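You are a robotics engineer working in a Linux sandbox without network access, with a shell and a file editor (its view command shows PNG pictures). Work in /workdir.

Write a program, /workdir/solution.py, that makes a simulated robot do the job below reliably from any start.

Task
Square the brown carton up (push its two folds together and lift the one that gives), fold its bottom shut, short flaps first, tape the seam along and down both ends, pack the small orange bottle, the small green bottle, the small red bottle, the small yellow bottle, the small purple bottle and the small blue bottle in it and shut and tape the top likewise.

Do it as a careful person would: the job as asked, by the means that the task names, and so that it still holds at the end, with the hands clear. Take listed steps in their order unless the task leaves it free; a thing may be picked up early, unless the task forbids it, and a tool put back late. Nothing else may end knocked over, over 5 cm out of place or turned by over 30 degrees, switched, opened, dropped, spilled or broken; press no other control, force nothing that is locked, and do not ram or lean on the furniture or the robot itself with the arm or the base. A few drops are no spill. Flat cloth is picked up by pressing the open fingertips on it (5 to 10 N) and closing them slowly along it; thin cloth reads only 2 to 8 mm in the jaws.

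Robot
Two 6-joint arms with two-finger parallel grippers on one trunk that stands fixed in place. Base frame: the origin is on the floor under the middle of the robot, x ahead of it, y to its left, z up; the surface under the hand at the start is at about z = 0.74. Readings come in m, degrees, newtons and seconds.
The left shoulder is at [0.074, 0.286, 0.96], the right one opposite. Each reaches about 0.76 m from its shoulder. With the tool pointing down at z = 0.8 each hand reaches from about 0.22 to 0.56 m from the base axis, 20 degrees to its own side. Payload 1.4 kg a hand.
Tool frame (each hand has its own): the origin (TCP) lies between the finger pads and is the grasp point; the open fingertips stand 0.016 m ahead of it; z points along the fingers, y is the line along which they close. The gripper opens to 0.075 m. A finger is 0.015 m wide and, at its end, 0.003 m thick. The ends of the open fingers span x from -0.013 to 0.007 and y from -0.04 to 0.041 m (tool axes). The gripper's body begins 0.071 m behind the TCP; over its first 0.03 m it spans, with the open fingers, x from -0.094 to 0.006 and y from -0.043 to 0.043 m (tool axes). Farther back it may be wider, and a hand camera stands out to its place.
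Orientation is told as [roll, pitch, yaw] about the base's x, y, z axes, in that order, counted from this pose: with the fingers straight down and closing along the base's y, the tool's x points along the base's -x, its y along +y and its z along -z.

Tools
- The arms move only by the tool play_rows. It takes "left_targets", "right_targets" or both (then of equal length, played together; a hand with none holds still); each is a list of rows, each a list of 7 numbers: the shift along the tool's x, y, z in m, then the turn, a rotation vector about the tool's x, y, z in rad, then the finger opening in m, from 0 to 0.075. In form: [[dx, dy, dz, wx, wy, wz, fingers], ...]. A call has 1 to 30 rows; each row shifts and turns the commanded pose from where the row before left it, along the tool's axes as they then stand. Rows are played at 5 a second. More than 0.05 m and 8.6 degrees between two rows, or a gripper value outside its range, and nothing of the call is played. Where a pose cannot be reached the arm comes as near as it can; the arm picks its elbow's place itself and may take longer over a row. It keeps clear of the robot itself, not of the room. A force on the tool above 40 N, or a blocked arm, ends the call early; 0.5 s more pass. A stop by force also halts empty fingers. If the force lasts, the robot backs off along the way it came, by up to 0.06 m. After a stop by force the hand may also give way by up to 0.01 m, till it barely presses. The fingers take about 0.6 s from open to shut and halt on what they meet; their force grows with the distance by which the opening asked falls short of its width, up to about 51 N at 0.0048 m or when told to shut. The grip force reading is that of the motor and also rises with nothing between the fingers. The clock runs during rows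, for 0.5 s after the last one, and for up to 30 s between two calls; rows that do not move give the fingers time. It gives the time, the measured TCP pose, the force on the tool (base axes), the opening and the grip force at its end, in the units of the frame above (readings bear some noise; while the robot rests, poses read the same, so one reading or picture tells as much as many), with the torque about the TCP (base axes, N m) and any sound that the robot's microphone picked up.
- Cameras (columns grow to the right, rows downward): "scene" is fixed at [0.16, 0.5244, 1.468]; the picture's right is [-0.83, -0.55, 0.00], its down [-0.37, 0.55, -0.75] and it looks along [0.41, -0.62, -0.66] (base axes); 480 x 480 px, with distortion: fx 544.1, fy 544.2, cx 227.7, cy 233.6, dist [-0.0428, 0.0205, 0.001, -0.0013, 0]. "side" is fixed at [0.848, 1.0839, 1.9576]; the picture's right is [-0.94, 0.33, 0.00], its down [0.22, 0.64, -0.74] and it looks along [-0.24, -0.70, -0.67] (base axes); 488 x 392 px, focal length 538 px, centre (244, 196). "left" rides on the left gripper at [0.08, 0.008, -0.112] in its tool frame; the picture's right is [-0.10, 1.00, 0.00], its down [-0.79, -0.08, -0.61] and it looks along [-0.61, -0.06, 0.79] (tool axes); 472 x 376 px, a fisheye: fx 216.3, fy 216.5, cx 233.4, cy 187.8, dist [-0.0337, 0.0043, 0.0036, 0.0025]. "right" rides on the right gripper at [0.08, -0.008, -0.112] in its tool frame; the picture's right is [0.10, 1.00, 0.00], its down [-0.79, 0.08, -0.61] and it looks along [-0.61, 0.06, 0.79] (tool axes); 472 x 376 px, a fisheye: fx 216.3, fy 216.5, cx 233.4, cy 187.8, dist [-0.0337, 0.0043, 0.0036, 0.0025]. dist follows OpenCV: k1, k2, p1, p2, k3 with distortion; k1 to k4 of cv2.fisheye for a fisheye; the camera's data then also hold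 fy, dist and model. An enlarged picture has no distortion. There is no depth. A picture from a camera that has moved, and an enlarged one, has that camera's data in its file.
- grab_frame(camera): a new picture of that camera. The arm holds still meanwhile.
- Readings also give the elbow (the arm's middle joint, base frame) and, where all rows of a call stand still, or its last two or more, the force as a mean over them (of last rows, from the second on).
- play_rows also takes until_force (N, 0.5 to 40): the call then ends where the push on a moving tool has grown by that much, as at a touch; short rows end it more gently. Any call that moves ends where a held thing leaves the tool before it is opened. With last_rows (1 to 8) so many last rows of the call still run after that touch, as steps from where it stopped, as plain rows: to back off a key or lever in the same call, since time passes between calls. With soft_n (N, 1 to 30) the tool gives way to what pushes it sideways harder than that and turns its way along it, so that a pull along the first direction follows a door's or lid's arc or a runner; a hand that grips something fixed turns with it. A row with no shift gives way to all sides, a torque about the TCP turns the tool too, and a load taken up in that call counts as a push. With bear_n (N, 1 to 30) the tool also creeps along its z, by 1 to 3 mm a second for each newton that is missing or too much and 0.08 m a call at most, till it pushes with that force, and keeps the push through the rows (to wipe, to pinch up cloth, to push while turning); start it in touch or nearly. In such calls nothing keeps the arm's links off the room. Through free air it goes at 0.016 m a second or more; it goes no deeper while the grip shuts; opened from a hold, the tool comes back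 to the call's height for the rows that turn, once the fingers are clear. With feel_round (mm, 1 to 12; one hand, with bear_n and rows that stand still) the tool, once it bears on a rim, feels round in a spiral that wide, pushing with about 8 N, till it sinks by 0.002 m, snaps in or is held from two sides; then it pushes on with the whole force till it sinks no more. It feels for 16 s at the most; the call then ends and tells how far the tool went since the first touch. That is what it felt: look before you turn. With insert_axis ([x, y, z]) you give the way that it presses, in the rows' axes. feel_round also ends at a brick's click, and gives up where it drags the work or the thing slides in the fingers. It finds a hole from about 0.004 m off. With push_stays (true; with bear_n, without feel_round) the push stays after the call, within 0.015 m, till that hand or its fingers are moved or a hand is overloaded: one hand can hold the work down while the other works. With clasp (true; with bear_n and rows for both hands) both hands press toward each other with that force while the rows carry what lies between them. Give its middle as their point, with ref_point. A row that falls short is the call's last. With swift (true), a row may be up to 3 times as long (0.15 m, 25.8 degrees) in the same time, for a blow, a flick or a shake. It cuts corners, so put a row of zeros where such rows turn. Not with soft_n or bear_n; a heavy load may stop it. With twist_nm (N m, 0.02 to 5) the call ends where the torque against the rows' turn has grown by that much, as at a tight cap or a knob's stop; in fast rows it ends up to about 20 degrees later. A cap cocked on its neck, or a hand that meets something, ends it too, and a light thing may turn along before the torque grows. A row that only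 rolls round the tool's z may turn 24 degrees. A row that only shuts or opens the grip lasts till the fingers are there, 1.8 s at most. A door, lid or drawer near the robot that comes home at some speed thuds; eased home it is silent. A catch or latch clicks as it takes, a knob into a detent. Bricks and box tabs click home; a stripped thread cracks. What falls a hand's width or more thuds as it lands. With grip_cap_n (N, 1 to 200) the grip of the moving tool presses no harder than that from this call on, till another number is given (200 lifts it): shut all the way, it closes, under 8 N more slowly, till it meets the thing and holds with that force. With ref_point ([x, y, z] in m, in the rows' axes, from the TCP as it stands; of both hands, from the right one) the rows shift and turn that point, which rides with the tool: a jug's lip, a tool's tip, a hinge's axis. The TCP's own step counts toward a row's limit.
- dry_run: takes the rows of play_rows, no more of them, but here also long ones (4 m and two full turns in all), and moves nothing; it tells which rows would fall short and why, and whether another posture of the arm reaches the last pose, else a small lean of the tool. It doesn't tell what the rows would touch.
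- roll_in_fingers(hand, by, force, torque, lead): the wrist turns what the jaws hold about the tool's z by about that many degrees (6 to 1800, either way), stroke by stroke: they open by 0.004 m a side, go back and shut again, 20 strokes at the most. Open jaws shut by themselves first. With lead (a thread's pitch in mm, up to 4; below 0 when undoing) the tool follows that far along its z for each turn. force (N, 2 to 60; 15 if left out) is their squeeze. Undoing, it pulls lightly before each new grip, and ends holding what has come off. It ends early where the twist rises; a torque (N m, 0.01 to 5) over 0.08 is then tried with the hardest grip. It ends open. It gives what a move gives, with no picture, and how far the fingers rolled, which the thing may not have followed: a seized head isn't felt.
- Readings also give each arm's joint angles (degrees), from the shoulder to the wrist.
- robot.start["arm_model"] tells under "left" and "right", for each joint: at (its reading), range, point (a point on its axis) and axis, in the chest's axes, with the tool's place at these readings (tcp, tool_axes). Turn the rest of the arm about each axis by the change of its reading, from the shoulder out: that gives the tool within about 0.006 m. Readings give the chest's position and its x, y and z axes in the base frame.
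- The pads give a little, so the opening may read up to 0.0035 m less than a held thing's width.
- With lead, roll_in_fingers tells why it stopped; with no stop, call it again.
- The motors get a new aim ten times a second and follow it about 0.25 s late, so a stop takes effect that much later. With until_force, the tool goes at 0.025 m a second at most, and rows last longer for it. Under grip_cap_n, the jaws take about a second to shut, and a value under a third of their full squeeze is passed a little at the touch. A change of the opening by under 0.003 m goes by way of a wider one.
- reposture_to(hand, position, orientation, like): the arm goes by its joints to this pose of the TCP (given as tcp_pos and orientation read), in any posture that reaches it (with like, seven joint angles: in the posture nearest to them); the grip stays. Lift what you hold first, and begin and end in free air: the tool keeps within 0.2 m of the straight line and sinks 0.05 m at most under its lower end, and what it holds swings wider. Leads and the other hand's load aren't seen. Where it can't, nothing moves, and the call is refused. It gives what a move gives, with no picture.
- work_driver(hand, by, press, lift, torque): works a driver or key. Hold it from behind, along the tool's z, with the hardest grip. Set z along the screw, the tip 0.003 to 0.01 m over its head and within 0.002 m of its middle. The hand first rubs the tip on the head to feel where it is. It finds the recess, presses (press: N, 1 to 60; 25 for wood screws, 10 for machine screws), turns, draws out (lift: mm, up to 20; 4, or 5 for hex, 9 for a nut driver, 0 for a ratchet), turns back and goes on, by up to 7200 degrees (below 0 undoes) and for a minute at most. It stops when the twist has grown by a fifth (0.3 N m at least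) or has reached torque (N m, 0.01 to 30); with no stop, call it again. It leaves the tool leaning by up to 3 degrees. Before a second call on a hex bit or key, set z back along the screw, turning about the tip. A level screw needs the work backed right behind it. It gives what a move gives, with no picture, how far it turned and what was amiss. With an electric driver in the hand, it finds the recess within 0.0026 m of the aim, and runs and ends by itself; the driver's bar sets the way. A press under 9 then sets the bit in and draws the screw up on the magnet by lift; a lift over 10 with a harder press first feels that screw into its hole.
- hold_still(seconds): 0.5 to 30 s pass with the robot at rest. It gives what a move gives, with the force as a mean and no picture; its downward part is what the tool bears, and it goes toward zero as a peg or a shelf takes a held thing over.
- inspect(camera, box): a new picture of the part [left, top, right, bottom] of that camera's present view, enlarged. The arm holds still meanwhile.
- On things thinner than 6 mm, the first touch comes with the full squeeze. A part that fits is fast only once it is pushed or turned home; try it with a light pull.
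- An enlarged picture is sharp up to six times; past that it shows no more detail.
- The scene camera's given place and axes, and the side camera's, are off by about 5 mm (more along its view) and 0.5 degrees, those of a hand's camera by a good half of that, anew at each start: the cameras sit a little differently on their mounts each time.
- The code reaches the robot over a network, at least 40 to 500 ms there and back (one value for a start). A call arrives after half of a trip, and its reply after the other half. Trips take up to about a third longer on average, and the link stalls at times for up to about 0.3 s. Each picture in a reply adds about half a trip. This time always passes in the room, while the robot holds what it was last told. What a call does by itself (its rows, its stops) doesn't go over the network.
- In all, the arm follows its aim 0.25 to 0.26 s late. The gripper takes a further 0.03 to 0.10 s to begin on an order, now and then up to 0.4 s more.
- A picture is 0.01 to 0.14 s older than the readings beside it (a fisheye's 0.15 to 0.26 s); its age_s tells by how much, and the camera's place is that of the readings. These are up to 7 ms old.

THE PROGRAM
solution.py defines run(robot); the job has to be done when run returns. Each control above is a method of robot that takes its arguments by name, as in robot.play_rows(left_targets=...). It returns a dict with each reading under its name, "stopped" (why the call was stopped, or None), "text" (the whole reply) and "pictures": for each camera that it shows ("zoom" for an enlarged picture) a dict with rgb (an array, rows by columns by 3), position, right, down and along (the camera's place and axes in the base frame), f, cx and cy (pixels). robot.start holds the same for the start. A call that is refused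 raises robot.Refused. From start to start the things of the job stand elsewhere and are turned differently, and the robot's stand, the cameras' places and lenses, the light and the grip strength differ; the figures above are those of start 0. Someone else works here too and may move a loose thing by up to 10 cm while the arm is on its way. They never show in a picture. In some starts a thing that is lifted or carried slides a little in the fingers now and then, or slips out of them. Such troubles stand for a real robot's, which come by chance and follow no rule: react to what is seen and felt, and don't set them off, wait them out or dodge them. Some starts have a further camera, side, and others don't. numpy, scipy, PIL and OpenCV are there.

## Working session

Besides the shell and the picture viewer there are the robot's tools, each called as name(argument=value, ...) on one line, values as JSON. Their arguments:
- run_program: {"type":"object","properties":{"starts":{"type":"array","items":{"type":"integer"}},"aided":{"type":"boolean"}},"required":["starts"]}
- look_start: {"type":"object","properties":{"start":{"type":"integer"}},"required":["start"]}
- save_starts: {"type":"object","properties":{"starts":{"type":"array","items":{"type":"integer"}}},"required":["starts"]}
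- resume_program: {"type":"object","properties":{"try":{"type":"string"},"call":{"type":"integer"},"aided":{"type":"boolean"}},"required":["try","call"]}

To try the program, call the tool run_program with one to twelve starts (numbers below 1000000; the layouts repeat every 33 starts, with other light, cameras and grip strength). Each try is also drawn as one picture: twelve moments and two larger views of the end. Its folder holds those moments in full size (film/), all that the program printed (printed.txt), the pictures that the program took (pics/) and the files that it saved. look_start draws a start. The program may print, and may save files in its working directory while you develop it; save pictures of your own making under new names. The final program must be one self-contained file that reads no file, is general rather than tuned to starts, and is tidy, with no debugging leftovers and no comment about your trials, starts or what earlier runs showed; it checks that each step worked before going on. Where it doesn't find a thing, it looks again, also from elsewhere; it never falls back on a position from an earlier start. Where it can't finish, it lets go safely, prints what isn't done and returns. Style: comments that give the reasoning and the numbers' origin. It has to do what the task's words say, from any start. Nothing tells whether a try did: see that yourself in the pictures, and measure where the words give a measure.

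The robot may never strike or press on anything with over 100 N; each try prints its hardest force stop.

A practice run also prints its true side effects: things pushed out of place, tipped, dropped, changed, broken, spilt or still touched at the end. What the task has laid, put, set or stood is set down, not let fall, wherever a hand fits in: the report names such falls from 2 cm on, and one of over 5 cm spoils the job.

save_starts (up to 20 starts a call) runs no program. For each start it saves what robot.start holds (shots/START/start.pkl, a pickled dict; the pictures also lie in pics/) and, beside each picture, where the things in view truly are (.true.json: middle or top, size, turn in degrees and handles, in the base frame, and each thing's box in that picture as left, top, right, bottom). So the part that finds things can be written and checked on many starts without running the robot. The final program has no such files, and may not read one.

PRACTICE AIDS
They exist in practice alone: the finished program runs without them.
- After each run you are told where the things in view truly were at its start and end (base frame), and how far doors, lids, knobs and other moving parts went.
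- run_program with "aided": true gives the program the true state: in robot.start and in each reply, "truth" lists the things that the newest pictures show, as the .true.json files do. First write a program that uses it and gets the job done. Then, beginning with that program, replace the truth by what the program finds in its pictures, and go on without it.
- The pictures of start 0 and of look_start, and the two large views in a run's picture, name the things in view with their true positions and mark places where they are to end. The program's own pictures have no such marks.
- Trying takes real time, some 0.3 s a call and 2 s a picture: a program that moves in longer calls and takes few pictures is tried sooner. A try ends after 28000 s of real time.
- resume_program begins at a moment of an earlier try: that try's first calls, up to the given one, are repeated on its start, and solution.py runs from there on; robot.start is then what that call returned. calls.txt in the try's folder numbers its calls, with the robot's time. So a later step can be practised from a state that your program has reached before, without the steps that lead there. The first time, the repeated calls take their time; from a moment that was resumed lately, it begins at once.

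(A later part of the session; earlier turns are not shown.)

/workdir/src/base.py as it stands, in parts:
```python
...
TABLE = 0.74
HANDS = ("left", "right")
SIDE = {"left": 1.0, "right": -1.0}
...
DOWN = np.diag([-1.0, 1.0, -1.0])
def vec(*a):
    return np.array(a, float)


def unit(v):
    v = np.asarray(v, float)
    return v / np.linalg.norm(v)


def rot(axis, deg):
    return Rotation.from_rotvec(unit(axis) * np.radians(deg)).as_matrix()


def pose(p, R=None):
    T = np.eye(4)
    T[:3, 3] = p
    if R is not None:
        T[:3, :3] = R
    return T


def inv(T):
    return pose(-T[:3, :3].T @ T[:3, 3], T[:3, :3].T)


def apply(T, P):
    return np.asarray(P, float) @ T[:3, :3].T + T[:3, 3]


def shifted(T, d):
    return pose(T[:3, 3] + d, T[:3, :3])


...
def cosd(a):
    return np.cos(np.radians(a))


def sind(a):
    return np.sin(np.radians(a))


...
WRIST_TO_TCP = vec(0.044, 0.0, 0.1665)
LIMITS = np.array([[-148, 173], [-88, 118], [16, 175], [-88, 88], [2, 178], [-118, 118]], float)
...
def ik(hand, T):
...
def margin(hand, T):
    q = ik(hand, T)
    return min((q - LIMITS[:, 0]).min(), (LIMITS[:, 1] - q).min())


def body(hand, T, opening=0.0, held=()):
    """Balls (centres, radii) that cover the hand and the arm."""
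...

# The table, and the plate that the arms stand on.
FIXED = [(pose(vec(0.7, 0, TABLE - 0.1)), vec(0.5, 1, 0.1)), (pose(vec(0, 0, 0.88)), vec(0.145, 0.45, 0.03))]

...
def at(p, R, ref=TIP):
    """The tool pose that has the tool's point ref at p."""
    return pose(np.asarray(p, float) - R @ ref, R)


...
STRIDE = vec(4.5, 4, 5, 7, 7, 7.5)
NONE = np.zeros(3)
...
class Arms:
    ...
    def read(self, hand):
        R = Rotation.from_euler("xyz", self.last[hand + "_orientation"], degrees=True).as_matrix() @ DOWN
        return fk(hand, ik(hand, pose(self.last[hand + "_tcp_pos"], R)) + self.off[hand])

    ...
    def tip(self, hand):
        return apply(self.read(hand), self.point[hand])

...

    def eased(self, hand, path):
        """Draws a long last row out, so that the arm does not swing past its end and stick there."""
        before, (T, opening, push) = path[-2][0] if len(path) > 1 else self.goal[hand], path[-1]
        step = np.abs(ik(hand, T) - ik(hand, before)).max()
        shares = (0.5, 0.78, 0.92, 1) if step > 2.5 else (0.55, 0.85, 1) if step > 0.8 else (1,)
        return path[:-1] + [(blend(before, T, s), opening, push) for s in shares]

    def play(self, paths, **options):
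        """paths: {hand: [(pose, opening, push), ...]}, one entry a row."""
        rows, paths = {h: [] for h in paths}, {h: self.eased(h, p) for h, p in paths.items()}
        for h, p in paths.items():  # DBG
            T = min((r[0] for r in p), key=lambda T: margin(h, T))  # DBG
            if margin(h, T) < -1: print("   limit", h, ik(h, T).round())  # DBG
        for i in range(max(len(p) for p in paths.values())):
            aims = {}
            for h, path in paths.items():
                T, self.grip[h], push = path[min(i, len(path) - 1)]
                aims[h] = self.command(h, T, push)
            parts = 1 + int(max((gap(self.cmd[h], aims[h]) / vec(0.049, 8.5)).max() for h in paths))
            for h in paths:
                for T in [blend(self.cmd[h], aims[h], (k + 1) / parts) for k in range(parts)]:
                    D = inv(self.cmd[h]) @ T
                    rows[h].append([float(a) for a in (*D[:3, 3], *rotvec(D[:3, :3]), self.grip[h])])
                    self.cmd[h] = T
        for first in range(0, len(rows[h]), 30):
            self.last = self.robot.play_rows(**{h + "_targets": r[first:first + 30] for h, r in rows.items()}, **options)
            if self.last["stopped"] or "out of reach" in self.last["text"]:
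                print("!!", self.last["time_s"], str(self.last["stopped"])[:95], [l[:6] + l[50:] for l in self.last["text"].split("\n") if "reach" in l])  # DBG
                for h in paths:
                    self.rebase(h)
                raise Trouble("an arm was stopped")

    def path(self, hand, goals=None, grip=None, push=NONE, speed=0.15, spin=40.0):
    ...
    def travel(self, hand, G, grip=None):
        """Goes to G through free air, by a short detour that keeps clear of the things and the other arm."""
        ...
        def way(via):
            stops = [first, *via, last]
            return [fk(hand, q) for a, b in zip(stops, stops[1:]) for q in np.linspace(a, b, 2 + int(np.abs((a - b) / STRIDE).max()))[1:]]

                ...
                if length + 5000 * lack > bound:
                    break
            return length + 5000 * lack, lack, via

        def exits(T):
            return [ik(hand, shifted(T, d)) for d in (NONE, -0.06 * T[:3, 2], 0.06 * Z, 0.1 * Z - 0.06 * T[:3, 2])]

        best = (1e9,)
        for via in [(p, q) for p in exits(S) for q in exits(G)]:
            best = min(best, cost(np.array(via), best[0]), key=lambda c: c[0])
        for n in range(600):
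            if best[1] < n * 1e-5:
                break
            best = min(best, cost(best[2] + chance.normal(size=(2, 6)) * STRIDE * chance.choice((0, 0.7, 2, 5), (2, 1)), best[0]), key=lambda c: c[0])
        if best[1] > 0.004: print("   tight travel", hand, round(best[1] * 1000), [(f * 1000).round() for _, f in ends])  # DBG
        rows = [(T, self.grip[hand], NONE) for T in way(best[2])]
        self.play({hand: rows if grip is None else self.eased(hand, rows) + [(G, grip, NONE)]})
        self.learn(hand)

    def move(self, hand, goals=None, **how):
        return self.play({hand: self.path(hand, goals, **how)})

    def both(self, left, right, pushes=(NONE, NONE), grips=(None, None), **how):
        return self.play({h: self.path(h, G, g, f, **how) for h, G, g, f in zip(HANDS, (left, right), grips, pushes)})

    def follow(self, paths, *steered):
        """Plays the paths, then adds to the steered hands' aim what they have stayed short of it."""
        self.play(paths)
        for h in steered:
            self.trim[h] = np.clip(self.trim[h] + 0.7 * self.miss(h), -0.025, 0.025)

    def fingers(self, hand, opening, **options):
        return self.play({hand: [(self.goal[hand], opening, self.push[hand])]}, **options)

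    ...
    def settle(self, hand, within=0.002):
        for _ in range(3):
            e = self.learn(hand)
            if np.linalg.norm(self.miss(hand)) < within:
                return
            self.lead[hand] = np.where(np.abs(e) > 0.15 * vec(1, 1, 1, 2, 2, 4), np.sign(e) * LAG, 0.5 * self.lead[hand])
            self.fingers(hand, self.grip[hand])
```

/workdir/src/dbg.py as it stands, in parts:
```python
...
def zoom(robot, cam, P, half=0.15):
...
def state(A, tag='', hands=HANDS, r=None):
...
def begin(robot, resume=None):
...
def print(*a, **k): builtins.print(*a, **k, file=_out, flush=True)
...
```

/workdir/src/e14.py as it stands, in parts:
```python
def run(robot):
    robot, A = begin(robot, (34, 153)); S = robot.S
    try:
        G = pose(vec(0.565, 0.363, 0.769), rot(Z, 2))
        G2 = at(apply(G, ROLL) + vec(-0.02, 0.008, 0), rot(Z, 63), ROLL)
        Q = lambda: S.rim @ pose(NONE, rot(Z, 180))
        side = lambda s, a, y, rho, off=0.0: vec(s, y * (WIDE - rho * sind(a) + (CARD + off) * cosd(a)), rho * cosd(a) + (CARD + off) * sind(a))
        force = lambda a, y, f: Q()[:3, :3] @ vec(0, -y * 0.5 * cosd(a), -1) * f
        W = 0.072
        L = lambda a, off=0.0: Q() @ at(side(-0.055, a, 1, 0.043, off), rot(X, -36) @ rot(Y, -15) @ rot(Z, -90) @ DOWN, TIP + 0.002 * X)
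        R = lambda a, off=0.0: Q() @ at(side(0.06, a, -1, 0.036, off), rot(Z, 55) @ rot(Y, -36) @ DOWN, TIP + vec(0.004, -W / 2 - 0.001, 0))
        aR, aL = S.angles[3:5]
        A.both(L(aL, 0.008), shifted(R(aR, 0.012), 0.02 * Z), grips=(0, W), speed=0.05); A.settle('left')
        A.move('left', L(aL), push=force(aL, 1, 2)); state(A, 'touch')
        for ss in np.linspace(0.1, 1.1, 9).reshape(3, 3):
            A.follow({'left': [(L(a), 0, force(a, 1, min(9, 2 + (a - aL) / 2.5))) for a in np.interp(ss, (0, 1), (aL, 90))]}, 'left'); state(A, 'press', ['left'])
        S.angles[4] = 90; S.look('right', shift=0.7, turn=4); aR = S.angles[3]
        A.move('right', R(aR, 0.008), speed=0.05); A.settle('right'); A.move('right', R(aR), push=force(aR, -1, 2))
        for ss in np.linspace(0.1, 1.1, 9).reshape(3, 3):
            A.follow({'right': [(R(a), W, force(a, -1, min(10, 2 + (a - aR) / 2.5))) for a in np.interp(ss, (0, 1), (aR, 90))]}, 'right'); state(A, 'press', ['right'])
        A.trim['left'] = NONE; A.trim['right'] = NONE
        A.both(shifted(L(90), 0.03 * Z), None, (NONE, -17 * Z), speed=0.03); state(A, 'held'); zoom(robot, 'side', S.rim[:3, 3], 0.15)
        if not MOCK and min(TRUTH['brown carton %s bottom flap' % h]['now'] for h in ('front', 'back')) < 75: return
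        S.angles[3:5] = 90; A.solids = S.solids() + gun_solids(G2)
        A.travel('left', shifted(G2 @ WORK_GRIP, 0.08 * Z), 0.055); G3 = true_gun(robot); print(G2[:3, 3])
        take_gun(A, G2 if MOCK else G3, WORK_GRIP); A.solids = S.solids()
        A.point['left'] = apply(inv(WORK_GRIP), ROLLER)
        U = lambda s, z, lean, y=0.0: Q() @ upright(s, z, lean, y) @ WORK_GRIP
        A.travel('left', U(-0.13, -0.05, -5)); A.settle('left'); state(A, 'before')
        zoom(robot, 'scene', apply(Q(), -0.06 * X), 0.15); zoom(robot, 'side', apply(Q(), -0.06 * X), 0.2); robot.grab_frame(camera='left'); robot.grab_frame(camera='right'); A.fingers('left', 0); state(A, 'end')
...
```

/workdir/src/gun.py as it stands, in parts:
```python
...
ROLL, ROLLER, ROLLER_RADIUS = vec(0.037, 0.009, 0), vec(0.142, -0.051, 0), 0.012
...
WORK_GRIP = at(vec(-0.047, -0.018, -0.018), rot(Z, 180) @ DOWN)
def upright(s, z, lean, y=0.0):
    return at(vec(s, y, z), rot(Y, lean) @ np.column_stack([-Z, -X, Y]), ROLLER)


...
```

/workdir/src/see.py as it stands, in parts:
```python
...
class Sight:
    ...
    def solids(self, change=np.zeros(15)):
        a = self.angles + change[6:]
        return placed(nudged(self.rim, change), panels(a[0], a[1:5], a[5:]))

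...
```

```bash
cd /workdir; sed -i 's/side(-0.055, a, 1, 0.043, off), rot(X, -36) @ rot(Y, -15) @ rot(Z, -90)/side(-0.058, a, 1, 0.043, off), rot(X, -33) @ rot(Y, -20) @ rot(Z, -90)/' src/e14.py; tools/mk base.py see.py dbg.py gun.py e14.py; cd tools; python3 mock.py 26 | grep -v name
```

```text
[0.5729 0.3442 0.769 ]
mock 26 ok 48 s 180 calls
```

resume_program(try="034_start26", call=153, aided=true)

```text
start 26: the program ran to its end; ended at 283 s after 15 calls; force stops 0; side effects: order carton back bottom is still touched; order carton front bottom is still touched; picture: runs/036_start26/film.png
truly, at the start (base frame, m): brown carton middle [0.453, 0.131, 0.742], turned -90.0 degrees; small orange bottle middle [0.37, -0.137, 0.793], turned -54.0 degrees; brown carton inside top [0.397, 0.131, 0.798], turned -90.0 degrees; small green bottle middle [0.567, -0.192, 0.793], turned -57.0 degrees; small red bottle middle [0.482, -0.103, 0.793], turned -4.0 degrees; small yellow bottle middle [0.449, -0.196, 0.793], turned 25.0 degrees; small purple bottle middle [0.359, -0.297, 0.793], turned -174.0 degrees; small blue bottle middle [0.421, -0.268, 0.793], turned 178.0 degrees; brown carton back bottom flap middle [0.363, 0.021, 0.749], turned to 0.0 degrees (shut 90.0, open 0.0); brown carton front bottom flap middle [0.363, 0.131, 0.742], turned to 0.0 degrees (shut 90.0, open 0.0); brown carton left bottom flap middle [0.366, 0.156, 0.748], turned to 0.0 degrees (shut 90.0, open 0.0); brown carton back wall middle [0.454, 0.021, 0.749], turned to 178.0 degrees (shut 90.0, open 0.0); brown carton left wall middle [0.453, 0.156, 0.748], turned to 2.0 degrees (shut 90.0, open 0.0); brown carton back top flap middle [0.545, 0.022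, 0.749], turned to 0.0 degrees (shut 90.0, open 0.0); brown carton left top flap middle [0.54, 0.157, 0.748], turned to 0.0 degrees (shut 90.0, open 0.0); brown carton front top flap middle [0.544, 0.131, 0.742], turned to 0.0 degrees (shut 90.0, open 0.0)
truly, at the end (base frame, m): brown carton middle [0.396, 0.132, 0.858], turned -164.0 degrees; small orange bottle middle [0.37, -0.137, 0.793], turned -54.0 degrees; brown carton inside top [0.411, 0.077, 0.915], turned -164.0 degrees; small green bottle middle [0.567, -0.192, 0.793], turned -57.0 degrees; small red bottle middle [0.483, -0.102, 0.793], turned -4.0 degrees; small yellow bottle middle [0.449, -0.196, 0.793], turned 25.0 degrees; small purple bottle middle [0.359, -0.297, 0.793], turned -174.0 degrees; brown carton left bottom flap middle [0.46, 0.092, 0.917], turned to 90.0 degrees (shut 90.0, open 0.0); brown carton right bottom flap middle [0.357, 0.06, 0.917], turned to 90.0 degrees (shut 90.0, open 0.0); brown carton front bottom flap middle [0.404, 0.105, 0.921], turned to 90.4 degrees (shut 90.0, open 0.0); brown carton back bottom flap middle [0.413, 0.048, 0.921], turned to 90.4 degrees (shut 90.0, open 0.0); brown carton right wall middle [0.329, 0.054, 0.858], turned to 86.5 degrees (shut 90.0, open 0.0); brown carton left wall middle [0.487, 0.098, 0.858], turned to 86.5 degrees (shut 90.0, open 0.0); brown carton back wall middle [0.42, 0.021, 0.858], turned to 93.5 degrees (shut 90.0, open 0.0); brown carton right top flap middle [0.33, 0.054, 0.771], turned to 0.8 degrees (shut 90.0, open 0.0); brown carton left top flap middle [0.487, 0.098, 0.771], turned to 1.2 degrees (shut 90.0, open 0.0)
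truly, parts that move: brown carton back bottom flap turns from 90 (shut) to 0 (open) degrees: 0 at the start, 0 to 90.4 on the way, 90.4 at the end; brown carton front bottom flap turns from 90 (shut) to 0 (open) degrees: 0 at the start, 0 to 90.4 on the way, 90.4 at the end; brown carton left bottom flap turns from 90 (shut) to 0 (open) degrees: 0 at the start, 0 to 90 on the way, 90 at the end; brown carton back wall turns from 90 (shut) to 0 (open) degrees: 178 at the start, 93.5 to 178 on the way, 93.5 at the end; brown carton left wall turns from 90 (shut) to 0 (open) degrees: 2 at the start, 2 to 86.5 on the way, 86.5 at the end; brown carton back top flap turns from 90 (shut) to 0 (open) degrees: 0 at the start, 0 to 0 on the way, 0 at the end; brown carton left top flap turns from 90 (shut) to 0 (open) degrees: 0 at the start, 0 to 1.2 on the way, 1.2 at the end; brown carton front top flap turns from 90 (shut) to 0 (open) degrees: 0 at the start, -1.5 to 0 on the way, -1.5 at the end
```

```bash
cd /workdir; cat $(tools/last 1)/out.txt; tools/show 8 4 380
```

```text
touch #155 | l e(-1 1 -5; 0 1 -0) F(-0.3 0.8 2.1) w0.0 | r e(1 -1 3; -0 -0 0) F(-2.1 -2.4 -0.6) w72.5 | C [0.396, 0.131, 0.858] y-164 t90 bB51 W86 fB42 lB88 rB88
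press #156 | l e(-4 -1 -11; 1 2 -0) F(0.6 1.8 6.5) w0.0 | C [0.396, 0.131, 0.858] y-164 t90 bB51 W86 fB68 lB89 rB88
press #157 | l e(-5 3 -5; 1 2 -0) F(-0.1 1.2 7.2) w0.0 | C [0.396, 0.131, 0.858] y-164 t90 bB51 W86 fB81 lB89 rB88
press #158 | l e(-5 5 0; 2 3 0) F(-2.2 2.5 11.8) w0.0 | C [0.396, 0.13, 0.858] y-164 t90 bB51 W86 fB90 lB90 rB90
  look#159 r q[0.84] K(0.403 0.079 0.922; -165) 86 89 90 49 90 1 1 1 1 err(-4 4 2; -1) [-1.  -0.4  0.4  2.4 -1.  -2.1]
press #163 | r e(-3 -0 -11; -1 1 0) F(0.6 0.3 4.8) w72.5 | C [0.397, 0.13, 0.858] y-164 t90 bB87 W86 fB90 lB90 rB90
press #164 | r e(-2 -5 -6; -2 1 -0) F(-1.8 -2.7 7.7) w72.4 | C [0.397, 0.13, 0.858] y-164 t90 bB90 W86 fB90 lB90 rB90
press #165 | r e(-1 -6 1; -2 1 -1) F(-2.8 -1.9 9.0) w72.4 | C [0.397, 0.13, 0.858] y-164 t90 bB90 W86 fB90 lB90 rB90
!! 282.5 None ['left hrm can: row 3 (row 3: the arm would meet the other arm; short by 0.003 m and 0.0 degrees)']
```

View /workdir/v/a.png

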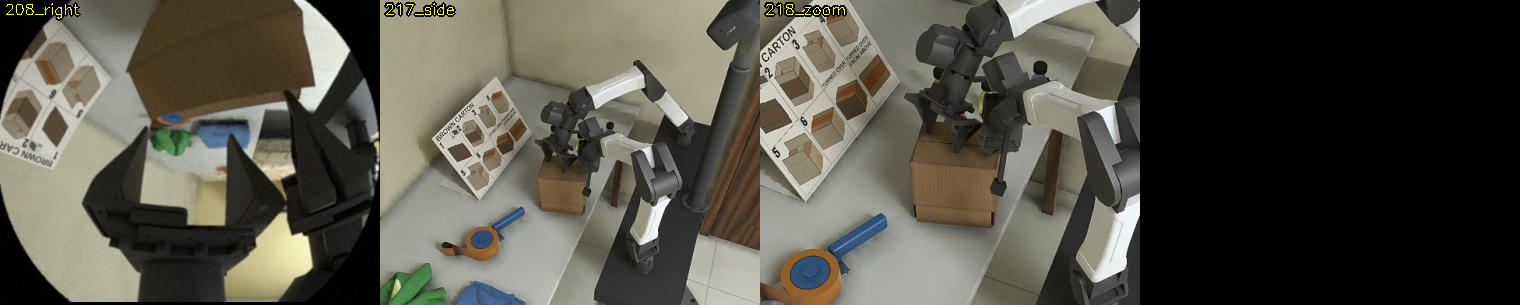

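```bash
cd /workdir; python3 - <<'E'
s=open('src/base.py').read()
s=s.replace('''    def eased(self''','''    def parted(self, aims):
        """The robot refuses commands that bring the arms within 12 mm, though a hand that presses never gets there."""
        for _ in range(4):
            (a, ra), (b, rb) = (body(h, aims.get(h, self.cmd[h]), self.grip[h]) for h in HANDS)
            lack = 0.014 + ra[:, None] + rb - np.linalg.norm(a[:, None] - b, axis=2)
            i, j = np.unravel_index(lack.argmax(), lack.shape)
            if lack[i, j] < 0.001:
                break
            self.parting = max(getattr(self, "parting", 0), lack[i, j])  # DBG
            aims = {h: shifted(T, SIDE[h] * unit(a[i] - b[j]) * lack[i, j] / len(aims)) for h, T in aims.items()}
        return aims

    def eased(self''')
s=s.replace("            parts = 1 + int(","            aims = self.parted(aims)\n            parts = 1 + int(")
s=s.replace("        for first in range(0, len(rows[h]), 30):","        if getattr(self, 'parting', 0): print('   parted', self.robot.n + 1, round(self.parting * 1000)); self.parting = 0  # DBG\n        for first in range(0, len(rows[h]), 30):")
open('src/base.py','w').write(s)
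s=open('src/e14.py').read()
a=s.index("        aR, aL = S.angles[3:5]"); b=s.index("        A.trim['left'] = NONE; A.trim['right'] = NONE")
s=s[:a]+s[b:]
s=s.replace("(34, 153)","(36, 165)").replace("shifted(L(90), 0.03 * Z), None, (NONE, -17 * Z)","L(90) @ pose(-0.04 * Z), None, (NONE, -13 * Z)")
open('src/e15.py','w').write(s)
E
tools/mk base.py see.py dbg.py gun.py e15.py; cd tools; python3 mock.py 26 | grep -v name
```

```text
[0.5729 0.3442 0.769 ]
mock 26 ok 36 s 182 calls
```

resume_program(try="036_start26", call=165, aided=true)

```text
start 26: the program ran to its end; ended at 322 s after 14 calls; force stops 0; side effects: order carton back bottom is still touched; order carton front bottom is still touched; tape gun is still touched; picture: runs/037_start26/film.png
truly, at the start (base frame, m): brown carton middle [0.453, 0.131, 0.742], turned -90.0 degrees; small orange bottle middle [0.37, -0.137, 0.793], turned -54.0 degrees; brown carton inside top [0.397, 0.131, 0.798], turned -90.0 degrees; small green bottle middle [0.567, -0.192, 0.793], turned -57.0 degrees; small red bottle middle [0.482, -0.103, 0.793], turned -4.0 degrees; small yellow bottle middle [0.449, -0.196, 0.793], turned 25.0 degrees; small purple bottle middle [0.359, -0.297, 0.793], turned -174.0 degrees; small blue bottle middle [0.421, -0.268, 0.793], turned 178.0 degrees; brown carton back bottom flap middle [0.363, 0.021, 0.749], turned to 0.0 degrees (shut 90.0, open 0.0); brown carton front bottom flap middle [0.363, 0.131, 0.742], turned to 0.0 degrees (shut 90.0, open 0.0); brown carton left bottom flap middle [0.366, 0.156, 0.748], turned to 0.0 degrees (shut 90.0, open 0.0); brown carton back wall middle [0.454, 0.021, 0.749], turned to 178.0 degrees (shut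 90.0, open 0.0); brown carton left wall middle [0.453, 0.156, 0.748], turned to 2.0 degrees (shut 90.0, open 0.0); brown carton back top flap middle [0.545, 0.022, 0.749], turned to 0.0 degrees (shut 90.0, open 0.0); brown carton left top flap middle [0.54, 0.157, 0.748], turned to 0.0 degrees (shut 90.0, open 0.0); brown carton front top flap middle [0.544, 0.131, 0.742], turned to 0.0 degrees (shut 90.0, open 0.0)
truly, at the end (base frame, m): brown carton middle [0.396, 0.133, 0.858], turned -164.0 degrees; small orange bottle middle [0.37, -0.137, 0.793], turned -54.0 degrees; brown carton inside top [0.411, 0.078, 0.915], turned -164.0 degrees; small green bottle middle [0.567, -0.192, 0.793], turned -57.0 degrees; small red bottle middle [0.483, -0.102, 0.793], turned -4.0 degrees; small yellow bottle middle [0.449, -0.196, 0.793], turned 25.0 degrees; small purple bottle middle [0.359, -0.297, 0.793], turned -174.0 degrees; small blue bottle middle [0.421, -0.268, 0.793], turned 178.0 degrees; brown carton left bottom flap middle [0.459, 0.093, 0.917], turned to 90.0 degrees (shut 90.0, open 0.0); brown carton front bottom flap middle [0.404, 0.105, 0.921], turned to 90.4 degrees (shut 90.0, open 0.0); brown carton back bottom flap middle [0.413, 0.049, 0.921], turned to 90.4 degrees (shut 90.0, open 0.0); blue tape gun middle [0.139, 0.126, 1.227], turned -23.0 degrees; brown carton right bottom flap middle [0.357, 0.061, 0.917], turned to 90.0 degrees (shut 90.0, open 0.0); brown carton left wall middle [0.487, 0.099, 0.858], turned to 86.5 degrees (shut 90.0, open 0.0); brown carton back wall middle [0.42, 0.021, 0.858], turned to 93.5 degrees (shut 90.0, open 0.0); brown carton right wall middle [0.329, 0.055, 0.858], turned to 86.5 degrees (shut 90.0, open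 0.0)
truly, parts that move: brown carton back bottom flap turns from 90 (shut) to 0 (open) degrees: 0 at the start, 0 to 90.4 on the way, 90.4 at the end; brown carton front bottom flap turns from 90 (shut) to 0 (open) degrees: 0 at the start, 0 to 90.4 on the way, 90.4 at the end; brown carton left bottom flap turns from 90 (shut) to 0 (open) degrees: 0 at the start, 0 to 90 on the way, 90 at the end; brown carton back wall turns from 90 (shut) to 0 (open) degrees: 178 at the start, 93.5 to 178 on the way, 93.5 at the end; brown carton left wall turns from 90 (shut) to 0 (open) degrees: 2 at the start, 2 to 86.5 on the way, 86.5 at the end; brown carton back top flap turns from 90 (shut) to 0 (open) degrees: 0 at the start, 0 to 1.8 on the way, -0 at the end; brown carton left top flap turns from 90 (shut) to 0 (open) degrees: 0 at the start, 0 to 1.2 on the way, 1.2 at the end; brown carton front top flap turns from 90 (shut) to 0 (open) degrees: 0 at the start, -1.8 to 0 on the way, -1.8 at the end
```

```bash
cd /workdir; cat $(tools/last 1)/out.txt; tools/show 8 4 380
```

```text
held #166 | l e(-1 -1 1; -0 0 0) F(0.0 0.5 -1.3) w0.0 | r e(-2 -5 -0; -1 0 -1) F(0.3 -0.3 15.5) w72.4 | C [0.396, 0.132, 0.858] y-164 t90 bB90 W86 fB90 lB90 rB90
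{'name': 'blue tape gun', 'centre': [0.576, 0.338, 0.769], 'size': [0.307, 0.125, 0.058], 'yaw': 63.0, 'tilt': 0, 'foot_top_z': [0.74, 0.798], 'handles': [[0.548, 0.247, 0.769]]}
[0.5729 0.3442 0.769 ]
gripped #175 | l e(1 1 -0; -0 0 0) F(-0.1 0.7 4.5) w21.8 | C [0.396, 0.132, 0.858] y-164 t90 bB90 W86 fB90 lB90 rB90
lifted #176 | l e(-6 1 -10; 0 2 0) F(-1.1 0.0 -5.4) w21.8 | C [0.396, 0.132, 0.858] y-164 t90 bB90 W86 fB90 lB90 rB90 | G [0.58, 0.333, 0.784] y63 t2
!! 321.0 None ["left hrm can: row 16 (row 16: the arm can't take that pose from this posture; short by 0.008 m and 1.0 degrees)"]
```

View /workdir/v/a.png

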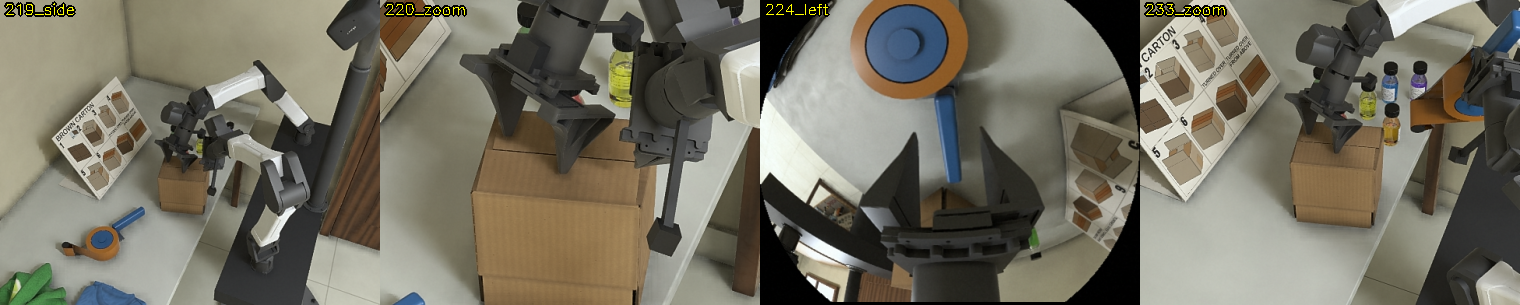

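```bash
cd /workdir; python3 - <<'E'
s=open('src/base.py').read()
s=s.replace('''    q = ik(hand, T)
    return min((q - LIMITS[:, 0]).min(), (LIMITS[:, 1] - q).min())''','''    """How many degrees the joints are from their limits. A wrist near the shoulder's axis counts as a limit too."""
    q, aside = ik(hand, T), np.hypot(*(apply(T, -WRIST_TO_TCP)[:2] - (0.06, 0.3 * SIDE[hand])))
    return min((q - LIMITS[:, 0]).min(), (LIMITS[:, 1] - q).min(), 400 * (aside - 0.12))''')
s=s.replace('''# The table, and the plate that the arms stand on.
FIXED = [(pose(vec(0.7, 0, TABLE - 0.1)), vec(0.5, 1, 0.1)), (pose(vec(0, 0, 0.88)), vec(0.145, 0.45, 0.03))]''','''# The table, the plate that the arms stand on, and the mast between them.
FIXED = [(pose(vec(0.7, 0, TABLE - 0.1)), vec(0.5, 1, 0.1)), (pose(vec(0, 0, 0.88)), vec(0.145, 0.45, 0.03)),
         (pose(vec(0, 0, 1.3)), vec(0.06, 0.06, 0.5))]''')
open('src/base.py','w').write(s)
E
cat > src/e15.py <<'E'

def run(robot):
    robot, A = begin(robot, (37, 176)); S = robot.S
    try:
        Q = lambda: S.rim @ pose(NONE, rot(Z, 180))
        A.solids = S.solids()
        A.point['left'] = apply(inv(WORK_GRIP), ROLLER)
        U = lambda s, z, lean, y=0.0: Q() @ upright(s, z, lean, y) @ WORK_GRIP
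        A.travel('left', U(-0.125, -0.05, -5)); A.settle('left'); state(A, 'before')
        robot.grab_frame(camera='left'); robot.grab_frame(camera='right'); e = Q()[:3, 0]
        def pics(s): zoom(robot, 'scene', apply(Q(), s * X), 0.13); zoom(robot, 'side', apply(Q(), s * X), 0.13)
        pics(-0.07)
        A.move('left', U(-0.103, -0.055, -5), speed=0.04); A.settle('left')
        A.both(U(-0.0955, -0.055, -5), None, (4 * e, -13 * Z - 2 * e), speed=0.02); state(A, 'wall')
        for z in (-0.03, -0.003):
            A.follow({'left': A.path('left', U(-0.0955, z, -5), push=4 * e, speed=0.03)}); state(A, 'up')
        pics(-0.07)
        A.play({'left': [(U(-0.08 - 0.0155 * cosd(a), 0.0155 * sind(a), -5), 0, 4 * e * cosd(a) - 5 * Z * sind(a)) for a in range(15, 91, 15)]}); state(A, 'edge')
        A.move('left', U(-0.06, 0.0155, -5), push=-10 * Z, speed=0.03); state(A, 'top')
        pics(-0.07); robot.grab_frame(camera='right'); A.fingers('left', 0); state(A, 'end')
    except Trouble: zoom(robot, 'side', vec(0.42, 0.09, 0.9), 0.3)
E
tools/mk base.py see.py dbg.py gun.py e15.py; cd tools; time python3 mock.py 26 | grep -v name
```

```text
   tight travel left 28 [array([ 55.,  25., 100.,  25.]), array([28., 34., 55., 66.])]
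mock 26 ok 26 s 194 calls
real	0m10.719s
user	0m10.831s
sys	0m0.044s
```

```bash
cd /workdir; python3 - <<'E'
s=open('src/base.py').read()
s=s.replace('''            return [ik(hand, shifted(T, d)) for d in (NONE, -0.06 * T[:3, 2], 0.06 * Z, 0.1 * Z - 0.06 * T[:3, 2])]
''','''            ways = [ik(hand, shifted(T, d)) for d in (NONE, -0.06 * T[:3, 2], 0.06 * Z, 0.13 * Z, 0.1 * Z - 0.06 * T[:3, 2])]
            return [(q, q - vec(outward, 0, 0, 0, 0, 0)) for outward in (0, 25, 50) for q in ways]
''')
s=s.replace("for via in [(p, q) for p in exits(S) for q in exits(G)]:","for via in [p + q[::-1] for p in exits(S) for q in exits(G)]:")
s=s.replace("chance.normal(size=(2, 6)) * STRIDE * chance.choice((0, 0.7, 2, 5), (2, 1))","chance.normal(size=6) * STRIDE * chance.choice((0.5, 1.5, 4)) * chance.choice(2, (4, 1))")
s=s.replace("for a, b in zip(stops, stops[1:]) for q in np.linspace(a, b, 2 + int(np.abs((a - b) / STRIDE).max()))[1:]]","for a, b in zip(stops, stops[1:]) for q in np.linspace(a, b, int(1.99 + np.abs((a - b) / STRIDE).max()))[1:]] or [G]")
open('src/base.py','w').write(s)
E
tools/mk base.py see.py dbg.py gun.py e15.py; cd tools; time python3 mock.py 26 | grep -v name
```

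```text
mock 26 ok 23 s 194 calls
real	0m7.129s
user	0m7.272s
sys	0m0.050s
```

resume_program(try="037_start26", call=176, aided=true)

```text
start 26: the program ran to its end; ended at 343 s after 26 calls; force stops 0; side effects: order carton back bottom is still touched; order carton front bottom is still touched; tape gun is still touched; picture: runs/038_start26/film.png
truly, at the start (base frame, m): brown carton middle [0.453, 0.131, 0.742], turned -90.0 degrees; small orange bottle middle [0.37, -0.137, 0.793], turned -54.0 degrees; brown carton inside top [0.397, 0.131, 0.798], turned -90.0 degrees; small green bottle middle [0.567, -0.192, 0.793], turned -57.0 degrees; small red bottle middle [0.482, -0.103, 0.793], turned -4.0 degrees; small yellow bottle middle [0.449, -0.196, 0.793], turned 25.0 degrees; small purple bottle middle [0.359, -0.297, 0.793], turned -174.0 degrees; small blue bottle middle [0.421, -0.268, 0.793], turned 178.0 degrees; brown carton back bottom flap middle [0.363, 0.021, 0.749], turned to 0.0 degrees (shut 90.0, open 0.0); brown carton front bottom flap middle [0.363, 0.131, 0.742], turned to 0.0 degrees (shut 90.0, open 0.0); brown carton left bottom flap middle [0.366, 0.156, 0.748], turned to 0.0 degrees (shut 90.0, open 0.0); brown carton back wall middle [0.454, 0.021, 0.749], turned to 178.0 degrees (shut 90.0, open 0.0); brown carton left wall middle [0.453, 0.156, 0.748], turned to 2.0 degrees (shut 90.0, open 0.0); brown carton back top flap middle [0.545, 0.022, 0.749], turned to 0.0 degrees (shut 90.0, open 0.0); brown carton left top flap middle [0.54, 0.157, 0.748], turned to 0.0 degrees (shut 90.0, open 0.0); brown carton front top flap middle [0.544, 0.131, 0.742], turned to 0.0 degrees (shut 90.0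, open 0.0)
truly, at the end (base frame, m): brown carton middle [0.396, 0.133, 0.858], turned -164.0 degrees; small orange bottle middle [0.37, -0.137, 0.793], turned -54.0 degrees; brown carton inside top [0.411, 0.078, 0.915], turned -164.0 degrees; small green bottle middle [0.567, -0.192, 0.793], turned -57.0 degrees; small red bottle middle [0.483, -0.102, 0.793], turned -4.0 degrees; small yellow bottle middle [0.449, -0.196, 0.793], turned 25.0 degrees; small purple bottle middle [0.359, -0.297, 0.793], turned -174.0 degrees; small blue bottle middle [0.421, -0.268, 0.793], turned 178.0 degrees; brown carton left bottom flap middle [0.459, 0.093, 0.917], turned to 90.0 degrees (shut 90.0, open 0.0); brown carton front bottom flap middle [0.404, 0.106, 0.921], turned to 90.4 degrees (shut 90.0, open 0.0); brown carton back bottom flap middle [0.413, 0.049, 0.921], turned to 90.4 degrees (shut 90.0, open 0.0); blue tape gun middle [0.267, 0.057, 1.006], turned 142.0 degrees; brown carton right bottom flap middle [0.357, 0.061, 0.917], turned to 90.0 degrees (shut 90.0, open 0.0); brown carton left wall middle [0.487, 0.099, 0.858], turned to 86.5 degrees (shut 90.0, open 0.0); brown carton back wall middle [0.42, 0.022, 0.858], turned to 93.5 degrees (shut 90.0, open 0.0); brown carton right wall middle [0.329, 0.055, 0.858], turned to 86.5 degrees (shut 90.0, open 0.0)
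truly, parts that move: brown carton back bottom flap turns from 90 (shut) to 0 (open) degrees: 0 at the start, 0 to 90.4 on the way, 90.4 at the end; brown carton front bottom flap turns from 90 (shut) to 0 (open) degrees: 0 at the start, 0 to 90.4 on the way, 90.4 at the end; brown carton left bottom flap turns from 90 (shut) to 0 (open) degrees: 0 at the start, 0 to 90 on the way, 90 at the end; brown carton back wall turns from 90 (shut) to 0 (open) degrees: 178 at the start, 93.5 to 178 on the way, 93.5 at the end; brown carton left wall turns from 90 (shut) to 0 (open) degrees: 2 at the start, 2 to 86.5 on the way, 86.5 at the end; brown carton back top flap turns from 90 (shut) to 0 (open) degrees: 0 at the start, 0 to 0 on the way, 0 at the end; brown carton left top flap turns from 90 (shut) to 0 (open) degrees: 0 at the start, 0 to 1.2 on the way, 1.2 at the end; brown carton front top flap turns from 90 (shut) to 0 (open) degrees: 0 at the start, 0 to 0 on the way, 0 at the end
```

```bash
cd /workdir; cat $(tools/last 1)/out.txt; tools/show 12 4 380
```

```text
before #181 | l e(1 -1 4; -1 -1 -0) F(0.2 0.3 -5.0) w21.8 | r e(-3 -4 -0; -0 0 -1) F(0.2 -0.4 14.3) w72.4 | C [0.396, 0.133, 0.858] y-164 t90 bB90 W86 fB90 lB90 rB90 | G [0.225, 0.029, 1.006] y22 t89
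wall #192 | l e(4 4 -2; 1 -0 1) F(-3.7 -0.8 -5.4) w21.8 | r e(-4 -4 -1; -1 1 -0) F(2.0 -0.2 14.5) w72.4 | C [0.396, 0.133, 0.858] y-164 t90 bB90 W86 fB90 lB90 rB90 | G [0.256, 0.037, 0.995] y39 t88
up #193 | l e(5 3 0; 0 -1 1) F(-3.8 -1.0 -6.2) w21.8 | r e(-4 -4 -1; -1 1 -0) F(1.1 -0.8 14.2) w72.4 | C [0.396, 0.133, 0.858] y-164 t90 bB90 W86 fB90 lB90 rB90 | G [0.255, 0.037, 1.021] y29 t89
up #194 | l e(5 3 2; 0 -1 1) F(-3.0 -1.4 -5.9) w21.8 | r e(-4 -4 -1; -0 1 -0) F(1.3 -0.7 14.3) w72.4 | C [0.396, 0.133, 0.858] y-164 t90 bB90 W86 fB90 lB90 rB90 | G [0.254, 0.037, 1.05] y28 t89
edge #197 | l e(-25 15 -37; 4 7 0) F(-1.7 0.4 -5.8) w21.8 | r e(-4 -4 -1; -0 1 -0) F(0.6 -0.5 14.9) w72.4 | C [0.396, 0.133, 0.858] y-164 t90 bB90 W86 fB90 lB90 rB90 | G [0.261, 0.046, 1.037] y111 t83
top #198 | l e(-63 28 -73; 7 16 1) F(-1.7 1.0 -5.3) w21.8 | r e(-4 -4 -1; -1 1 -0) F(0.9 -0.2 14.5) w72.4 | C [0.396, 0.133, 0.858] y-164 t90 bB90 W86 fB90 lB90 rB90 | G [0.267, 0.057, 1.006] y142 t78
end #202 | l e(-63 28 -73; 6 16 1) F(-1.2 0.1 -5.3) w21.8 | r e(-5 -4 -1; -1 1 -0) F(0.9 -0.4 14.9) w72.4 | C [0.396, 0.133, 0.858] y-164 t90 bB90 W86 fB90 lB90 rB90 | G [0.267, 0.057, 1.006] y142 t78
```

View /workdir/v/a.png

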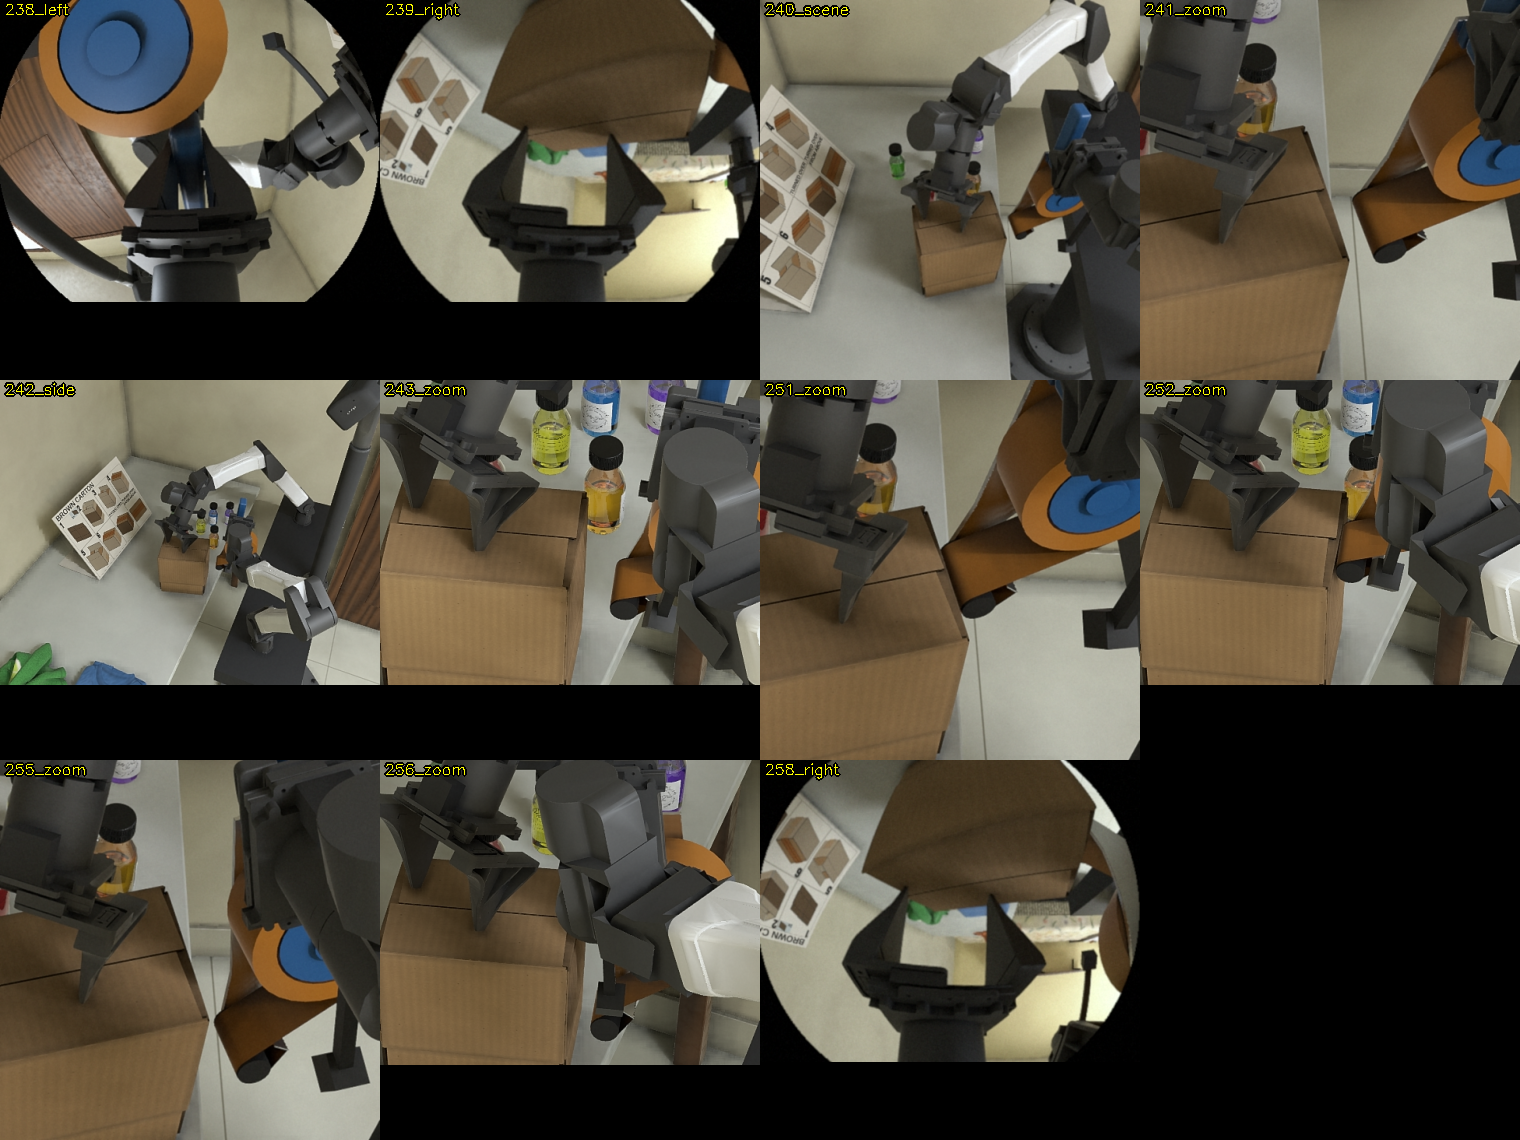

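```bash
cd /workdir; cat > src/e15.py <<'E'

def run(robot):
    robot, A = begin(robot, (38, 194)); S = robot.S
    try:
        Q = lambda: S.rim @ pose(NONE, rot(Z, 180))
        U = lambda s, z, lean, y=0.0: Q() @ upright(s, z, lean, y) @ WORK_GRIP
        e = Q()[:3, 0]
        def pics(s): zoom(robot, 'scene', apply(Q(), s * X), 0.11); zoom(robot, 'side', apply(Q(), s * X), 0.11)
        where = lambda: apply(inv(Q()), A.tip('left'))
        s0 = where()[0]
        for z in np.arange(0.003, 0.04, 0.005):
            A.move('left', U(-0.0955, z, -5), push=3 * e, speed=0.03); state(A, 'up %s' % where().round(3), ['left'])
            if where()[0] > s0 + 0.013: break
        A.move('left', U(-0.065, 0.018, -5), push=-8 * Z, speed=0.02); state(A, 'top', ['left'])
        A.follow({'left': A.path('left', U(-0.045, 0.018, -5), push=-10 * Z, speed=0.02)}); state(A, 'top', ['left'])
        pics(-0.06); robot.grab_frame(camera='right')
        A.move('right', A.goal['right'] @ pose(-0.04 * Z), speed=0.03); state(A, 'let go', ['left'])
        A.travel('right', Q() @ at(vec(0.0, -0.13, 0.02), rot(Z, 55) @ rot(Y, -20) @ DOWN))
        A.move('left', U(0.0, 0.018, 5), push=-10 * Z, speed=0.03); state(A, 'top', ['left'])
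        A.move('left', U(0.04, 0.018, 15), push=-10 * Z, speed=0.03); state(A, 'top', ['left'])
        pics(0); robot.grab_frame(camera='right'); A.fingers('left', 0); state(A, 'end')
    except Trouble: zoom(robot, 'side', vec(0.42, 0.09, 0.9), 0.3)
E
tools/mk base.py see.py dbg.py gun.py e15.py; cd tools; time python3 mock.py 26 | grep -v name
```

```text
mock 26 ok 29 s 215 calls
real	0m1.964s
user	0m1.987s
sys	0m0.088s
```

resume_program(try="038_start26", call=194, aided=true)

```text
start 26: the program ran to its end; ended at 360 s after 17 calls; force stops 0; side effects: tape gun is still touched; picture: runs/039_start26/film.png
truly, at the start (base frame, m): brown carton middle [0.453, 0.131, 0.742], turned -90.0 degrees; small orange bottle middle [0.37, -0.137, 0.793], turned -54.0 degrees; brown carton inside top [0.397, 0.131, 0.798], turned -90.0 degrees; small green bottle middle [0.567, -0.192, 0.793], turned -57.0 degrees; small red bottle middle [0.482, -0.103, 0.793], turned -4.0 degrees; small yellow bottle middle [0.449, -0.196, 0.793], turned 25.0 degrees; small purple bottle middle [0.359, -0.297, 0.793], turned -174.0 degrees; small blue bottle middle [0.421, -0.268, 0.793], turned 178.0 degrees; brown carton back bottom flap middle [0.363, 0.021, 0.749], turned to 0.0 degrees (shut 90.0, open 0.0); brown carton front bottom flap middle [0.363, 0.131, 0.742], turned to 0.0 degrees (shut 90.0, open 0.0); brown carton left bottom flap middle [0.366, 0.156, 0.748], turned to 0.0 degrees (shut 90.0, open 0.0); brown carton back wall middle [0.454, 0.021, 0.749], turned to 178.0 degrees (shut 90.0, open 0.0); brown carton left wall middle [0.453, 0.156, 0.748], turned to 2.0 degrees (shut 90.0, open 0.0); brown carton back top flap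 middle [0.545, 0.022, 0.749], turned to 0.0 degrees (shut 90.0, open 0.0); brown carton left top flap middle [0.54, 0.157, 0.748], turned to 0.0 degrees (shut 90.0, open 0.0); brown carton front top flap middle [0.544, 0.131, 0.742], turned to 0.0 degrees (shut 90.0, open 0.0)
truly, at the end (base frame, m): brown carton middle [0.397, 0.131, 0.858], turned -165.0 degrees; small orange bottle middle [0.37, -0.137, 0.793], turned -54.0 degrees; small green bottle middle [0.567, -0.192, 0.793], turned -57.0 degrees; small red bottle middle [0.483, -0.102, 0.793], turned -4.0 degrees; small yellow bottle middle [0.449, -0.196, 0.793], turned 25.0 degrees; small purple bottle middle [0.359, -0.297, 0.793], turned -174.0 degrees; small blue bottle middle [0.421, -0.268, 0.793], turned 178.0 degrees; blue tape gun middle [0.423, 0.083, 1.085], turned -173.0 degrees; brown carton back bottom flap middle [0.413, 0.047, 0.921], turned to 90.4 degrees (shut 90.0, open 0.0); brown carton back wall middle [0.42, 0.02, 0.858], turned to 93.5 degrees (shut 90.0, open 0.0); brown carton right bottom flap middle [0.357, 0.06, 0.917], turned to 90.0 degrees (shut 90.0, open 0.0); brown carton left bottom flap middle [0.46, 0.091, 0.917], turned to 90.0 degrees (shut 90.0, open 0.0); brown carton front bottom flap middle [0.404, 0.104, 0.921], turned to 90.1 degrees (shut 90.0, open 0.0); brown carton left wall middle [0.487, 0.097, 0.858], turned to 86.5 degrees (shut 90.0, open 0.0); brown carton right wall middle [0.329, 0.054, 0.858], turned to 86.5 degrees (shut 90.0, open 0.0); brown carton back top flap middle [0.42, 0.02, 0.768], turned to 0.4 degrees (shut 90.0, open 0.0)
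truly, parts that move: brown carton back bottom flap turns from 90 (shut) to 0 (open) degrees: 0 at the start, 0 to 90.4 on the way, 90.4 at the end; brown carton front bottom flap turns from 90 (shut) to 0 (open) degrees: 0 at the start, 0 to 90.4 on the way, 90.1 at the end; brown carton left bottom flap turns from 90 (shut) to 0 (open) degrees: 0 at the start, 0 to 90 on the way, 90 at the end; brown carton back wall turns from 90 (shut) to 0 (open) degrees: 178 at the start, 93.5 to 178 on the way, 93.5 at the end; brown carton left wall turns from 90 (shut) to 0 (open) degrees: 2 at the start, 2 to 86.5 on the way, 86.5 at the end; brown carton back top flap turns from 90 (shut) to 0 (open) degrees: 0 at the start, 0 to 1.5 on the way, 0.4 at the end; brown carton left top flap turns from 90 (shut) to 0 (open) degrees: 0 at the start, 0 to 1.2 on the way, 1.2 at the end; brown carton front top flap turns from 90 (shut) to 0 (open) degrees: 0 at the start, 0 to 0 on the way, 0 at the end
```

```bash
cd /workdir; cat $(tools/last 1)/out.txt; tools/show 8 4 380
```

```text
up [-0.091  0.001  0.004] #195 | l e(4 3 1; 0 -1 0) F(-3.0 -0.6 -5.7) w21.8 | C [0.396, 0.133, 0.858] y-164 t90 bB90 W86 fB90 lB90 rB90 | G [0.254, 0.037, 1.055] y27 t89
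up [-0.07   0.001  0.021] #196 | l e(25 8 13; -0 -5 3) F(-0.1 1.0 -5.4) w21.8 | C [0.396, 0.133, 0.858] y-164 t90 bB90 W86 fB90 lB90 rB90 | G [0.267, 0.041, 1.069] y15 t90
top #197 | l e(2 0 -3; 0 -0 0) F(-1.4 1.7 3.0) w21.8 | C [0.396, 0.133, 0.858] y-164 t90 bB90 W86 fB90 lB90 rB90 | G [0.287, 0.043, 1.07] y28 t89
      > heard: rip
top #198 | l e(-12 -3 -4; -0 2 -2) F(-2.4 -0.6 5.7) w21.8 | C [0.396, 0.133, 0.858] y-164 t90 bB90 W86 fB90 lB90 rB90 | G [0.296, 0.047, 1.072] y35 t88
let go #204 | l e(-10 -2 -4; -0 2 -2) F(-1.4 0.7 5.7) w21.8 | C [0.397, 0.13, 0.858] y-165 t90 bB90 W86 fB90 lB90 rB90 | G [0.299, 0.048, 1.072] y34 t89
top #206 | l e(-18 -1 -5; -0 3 -2) F(-1.6 0.3 5.4) w21.8 | C [0.397, 0.131, 0.858] y-165 t90 bB90 W86 fB90 lB90 rB90 | G [0.361, 0.066, 1.082] y-179 t88
      > heard: rip, rip
top #207 | l e(-23 -0 -5; -0 4 -2) F(-3.0 -0.6 4.6) w21.8 | C [0.397, 0.131, 0.858] y-165 t90 bB90 W86 fB90 lB90 rB90 | G [0.423, 0.083, 1.085] y-173 t88
      > heard: rip, rip
end #211 | l e(-23 -0 -5; -0 4 -2) F(-2.2 -0.7 4.9) w21.8 | r e(3 -2 6; 0 -0 -0) F(-0.8 -0.4 -0.3) w72.5 | C [0.397, 0.131, 0.858] y-165 t90 bB90 W86 fB90 lB90 rB90 | G [0.423, 0.083, 1.085] y-173 t88
```

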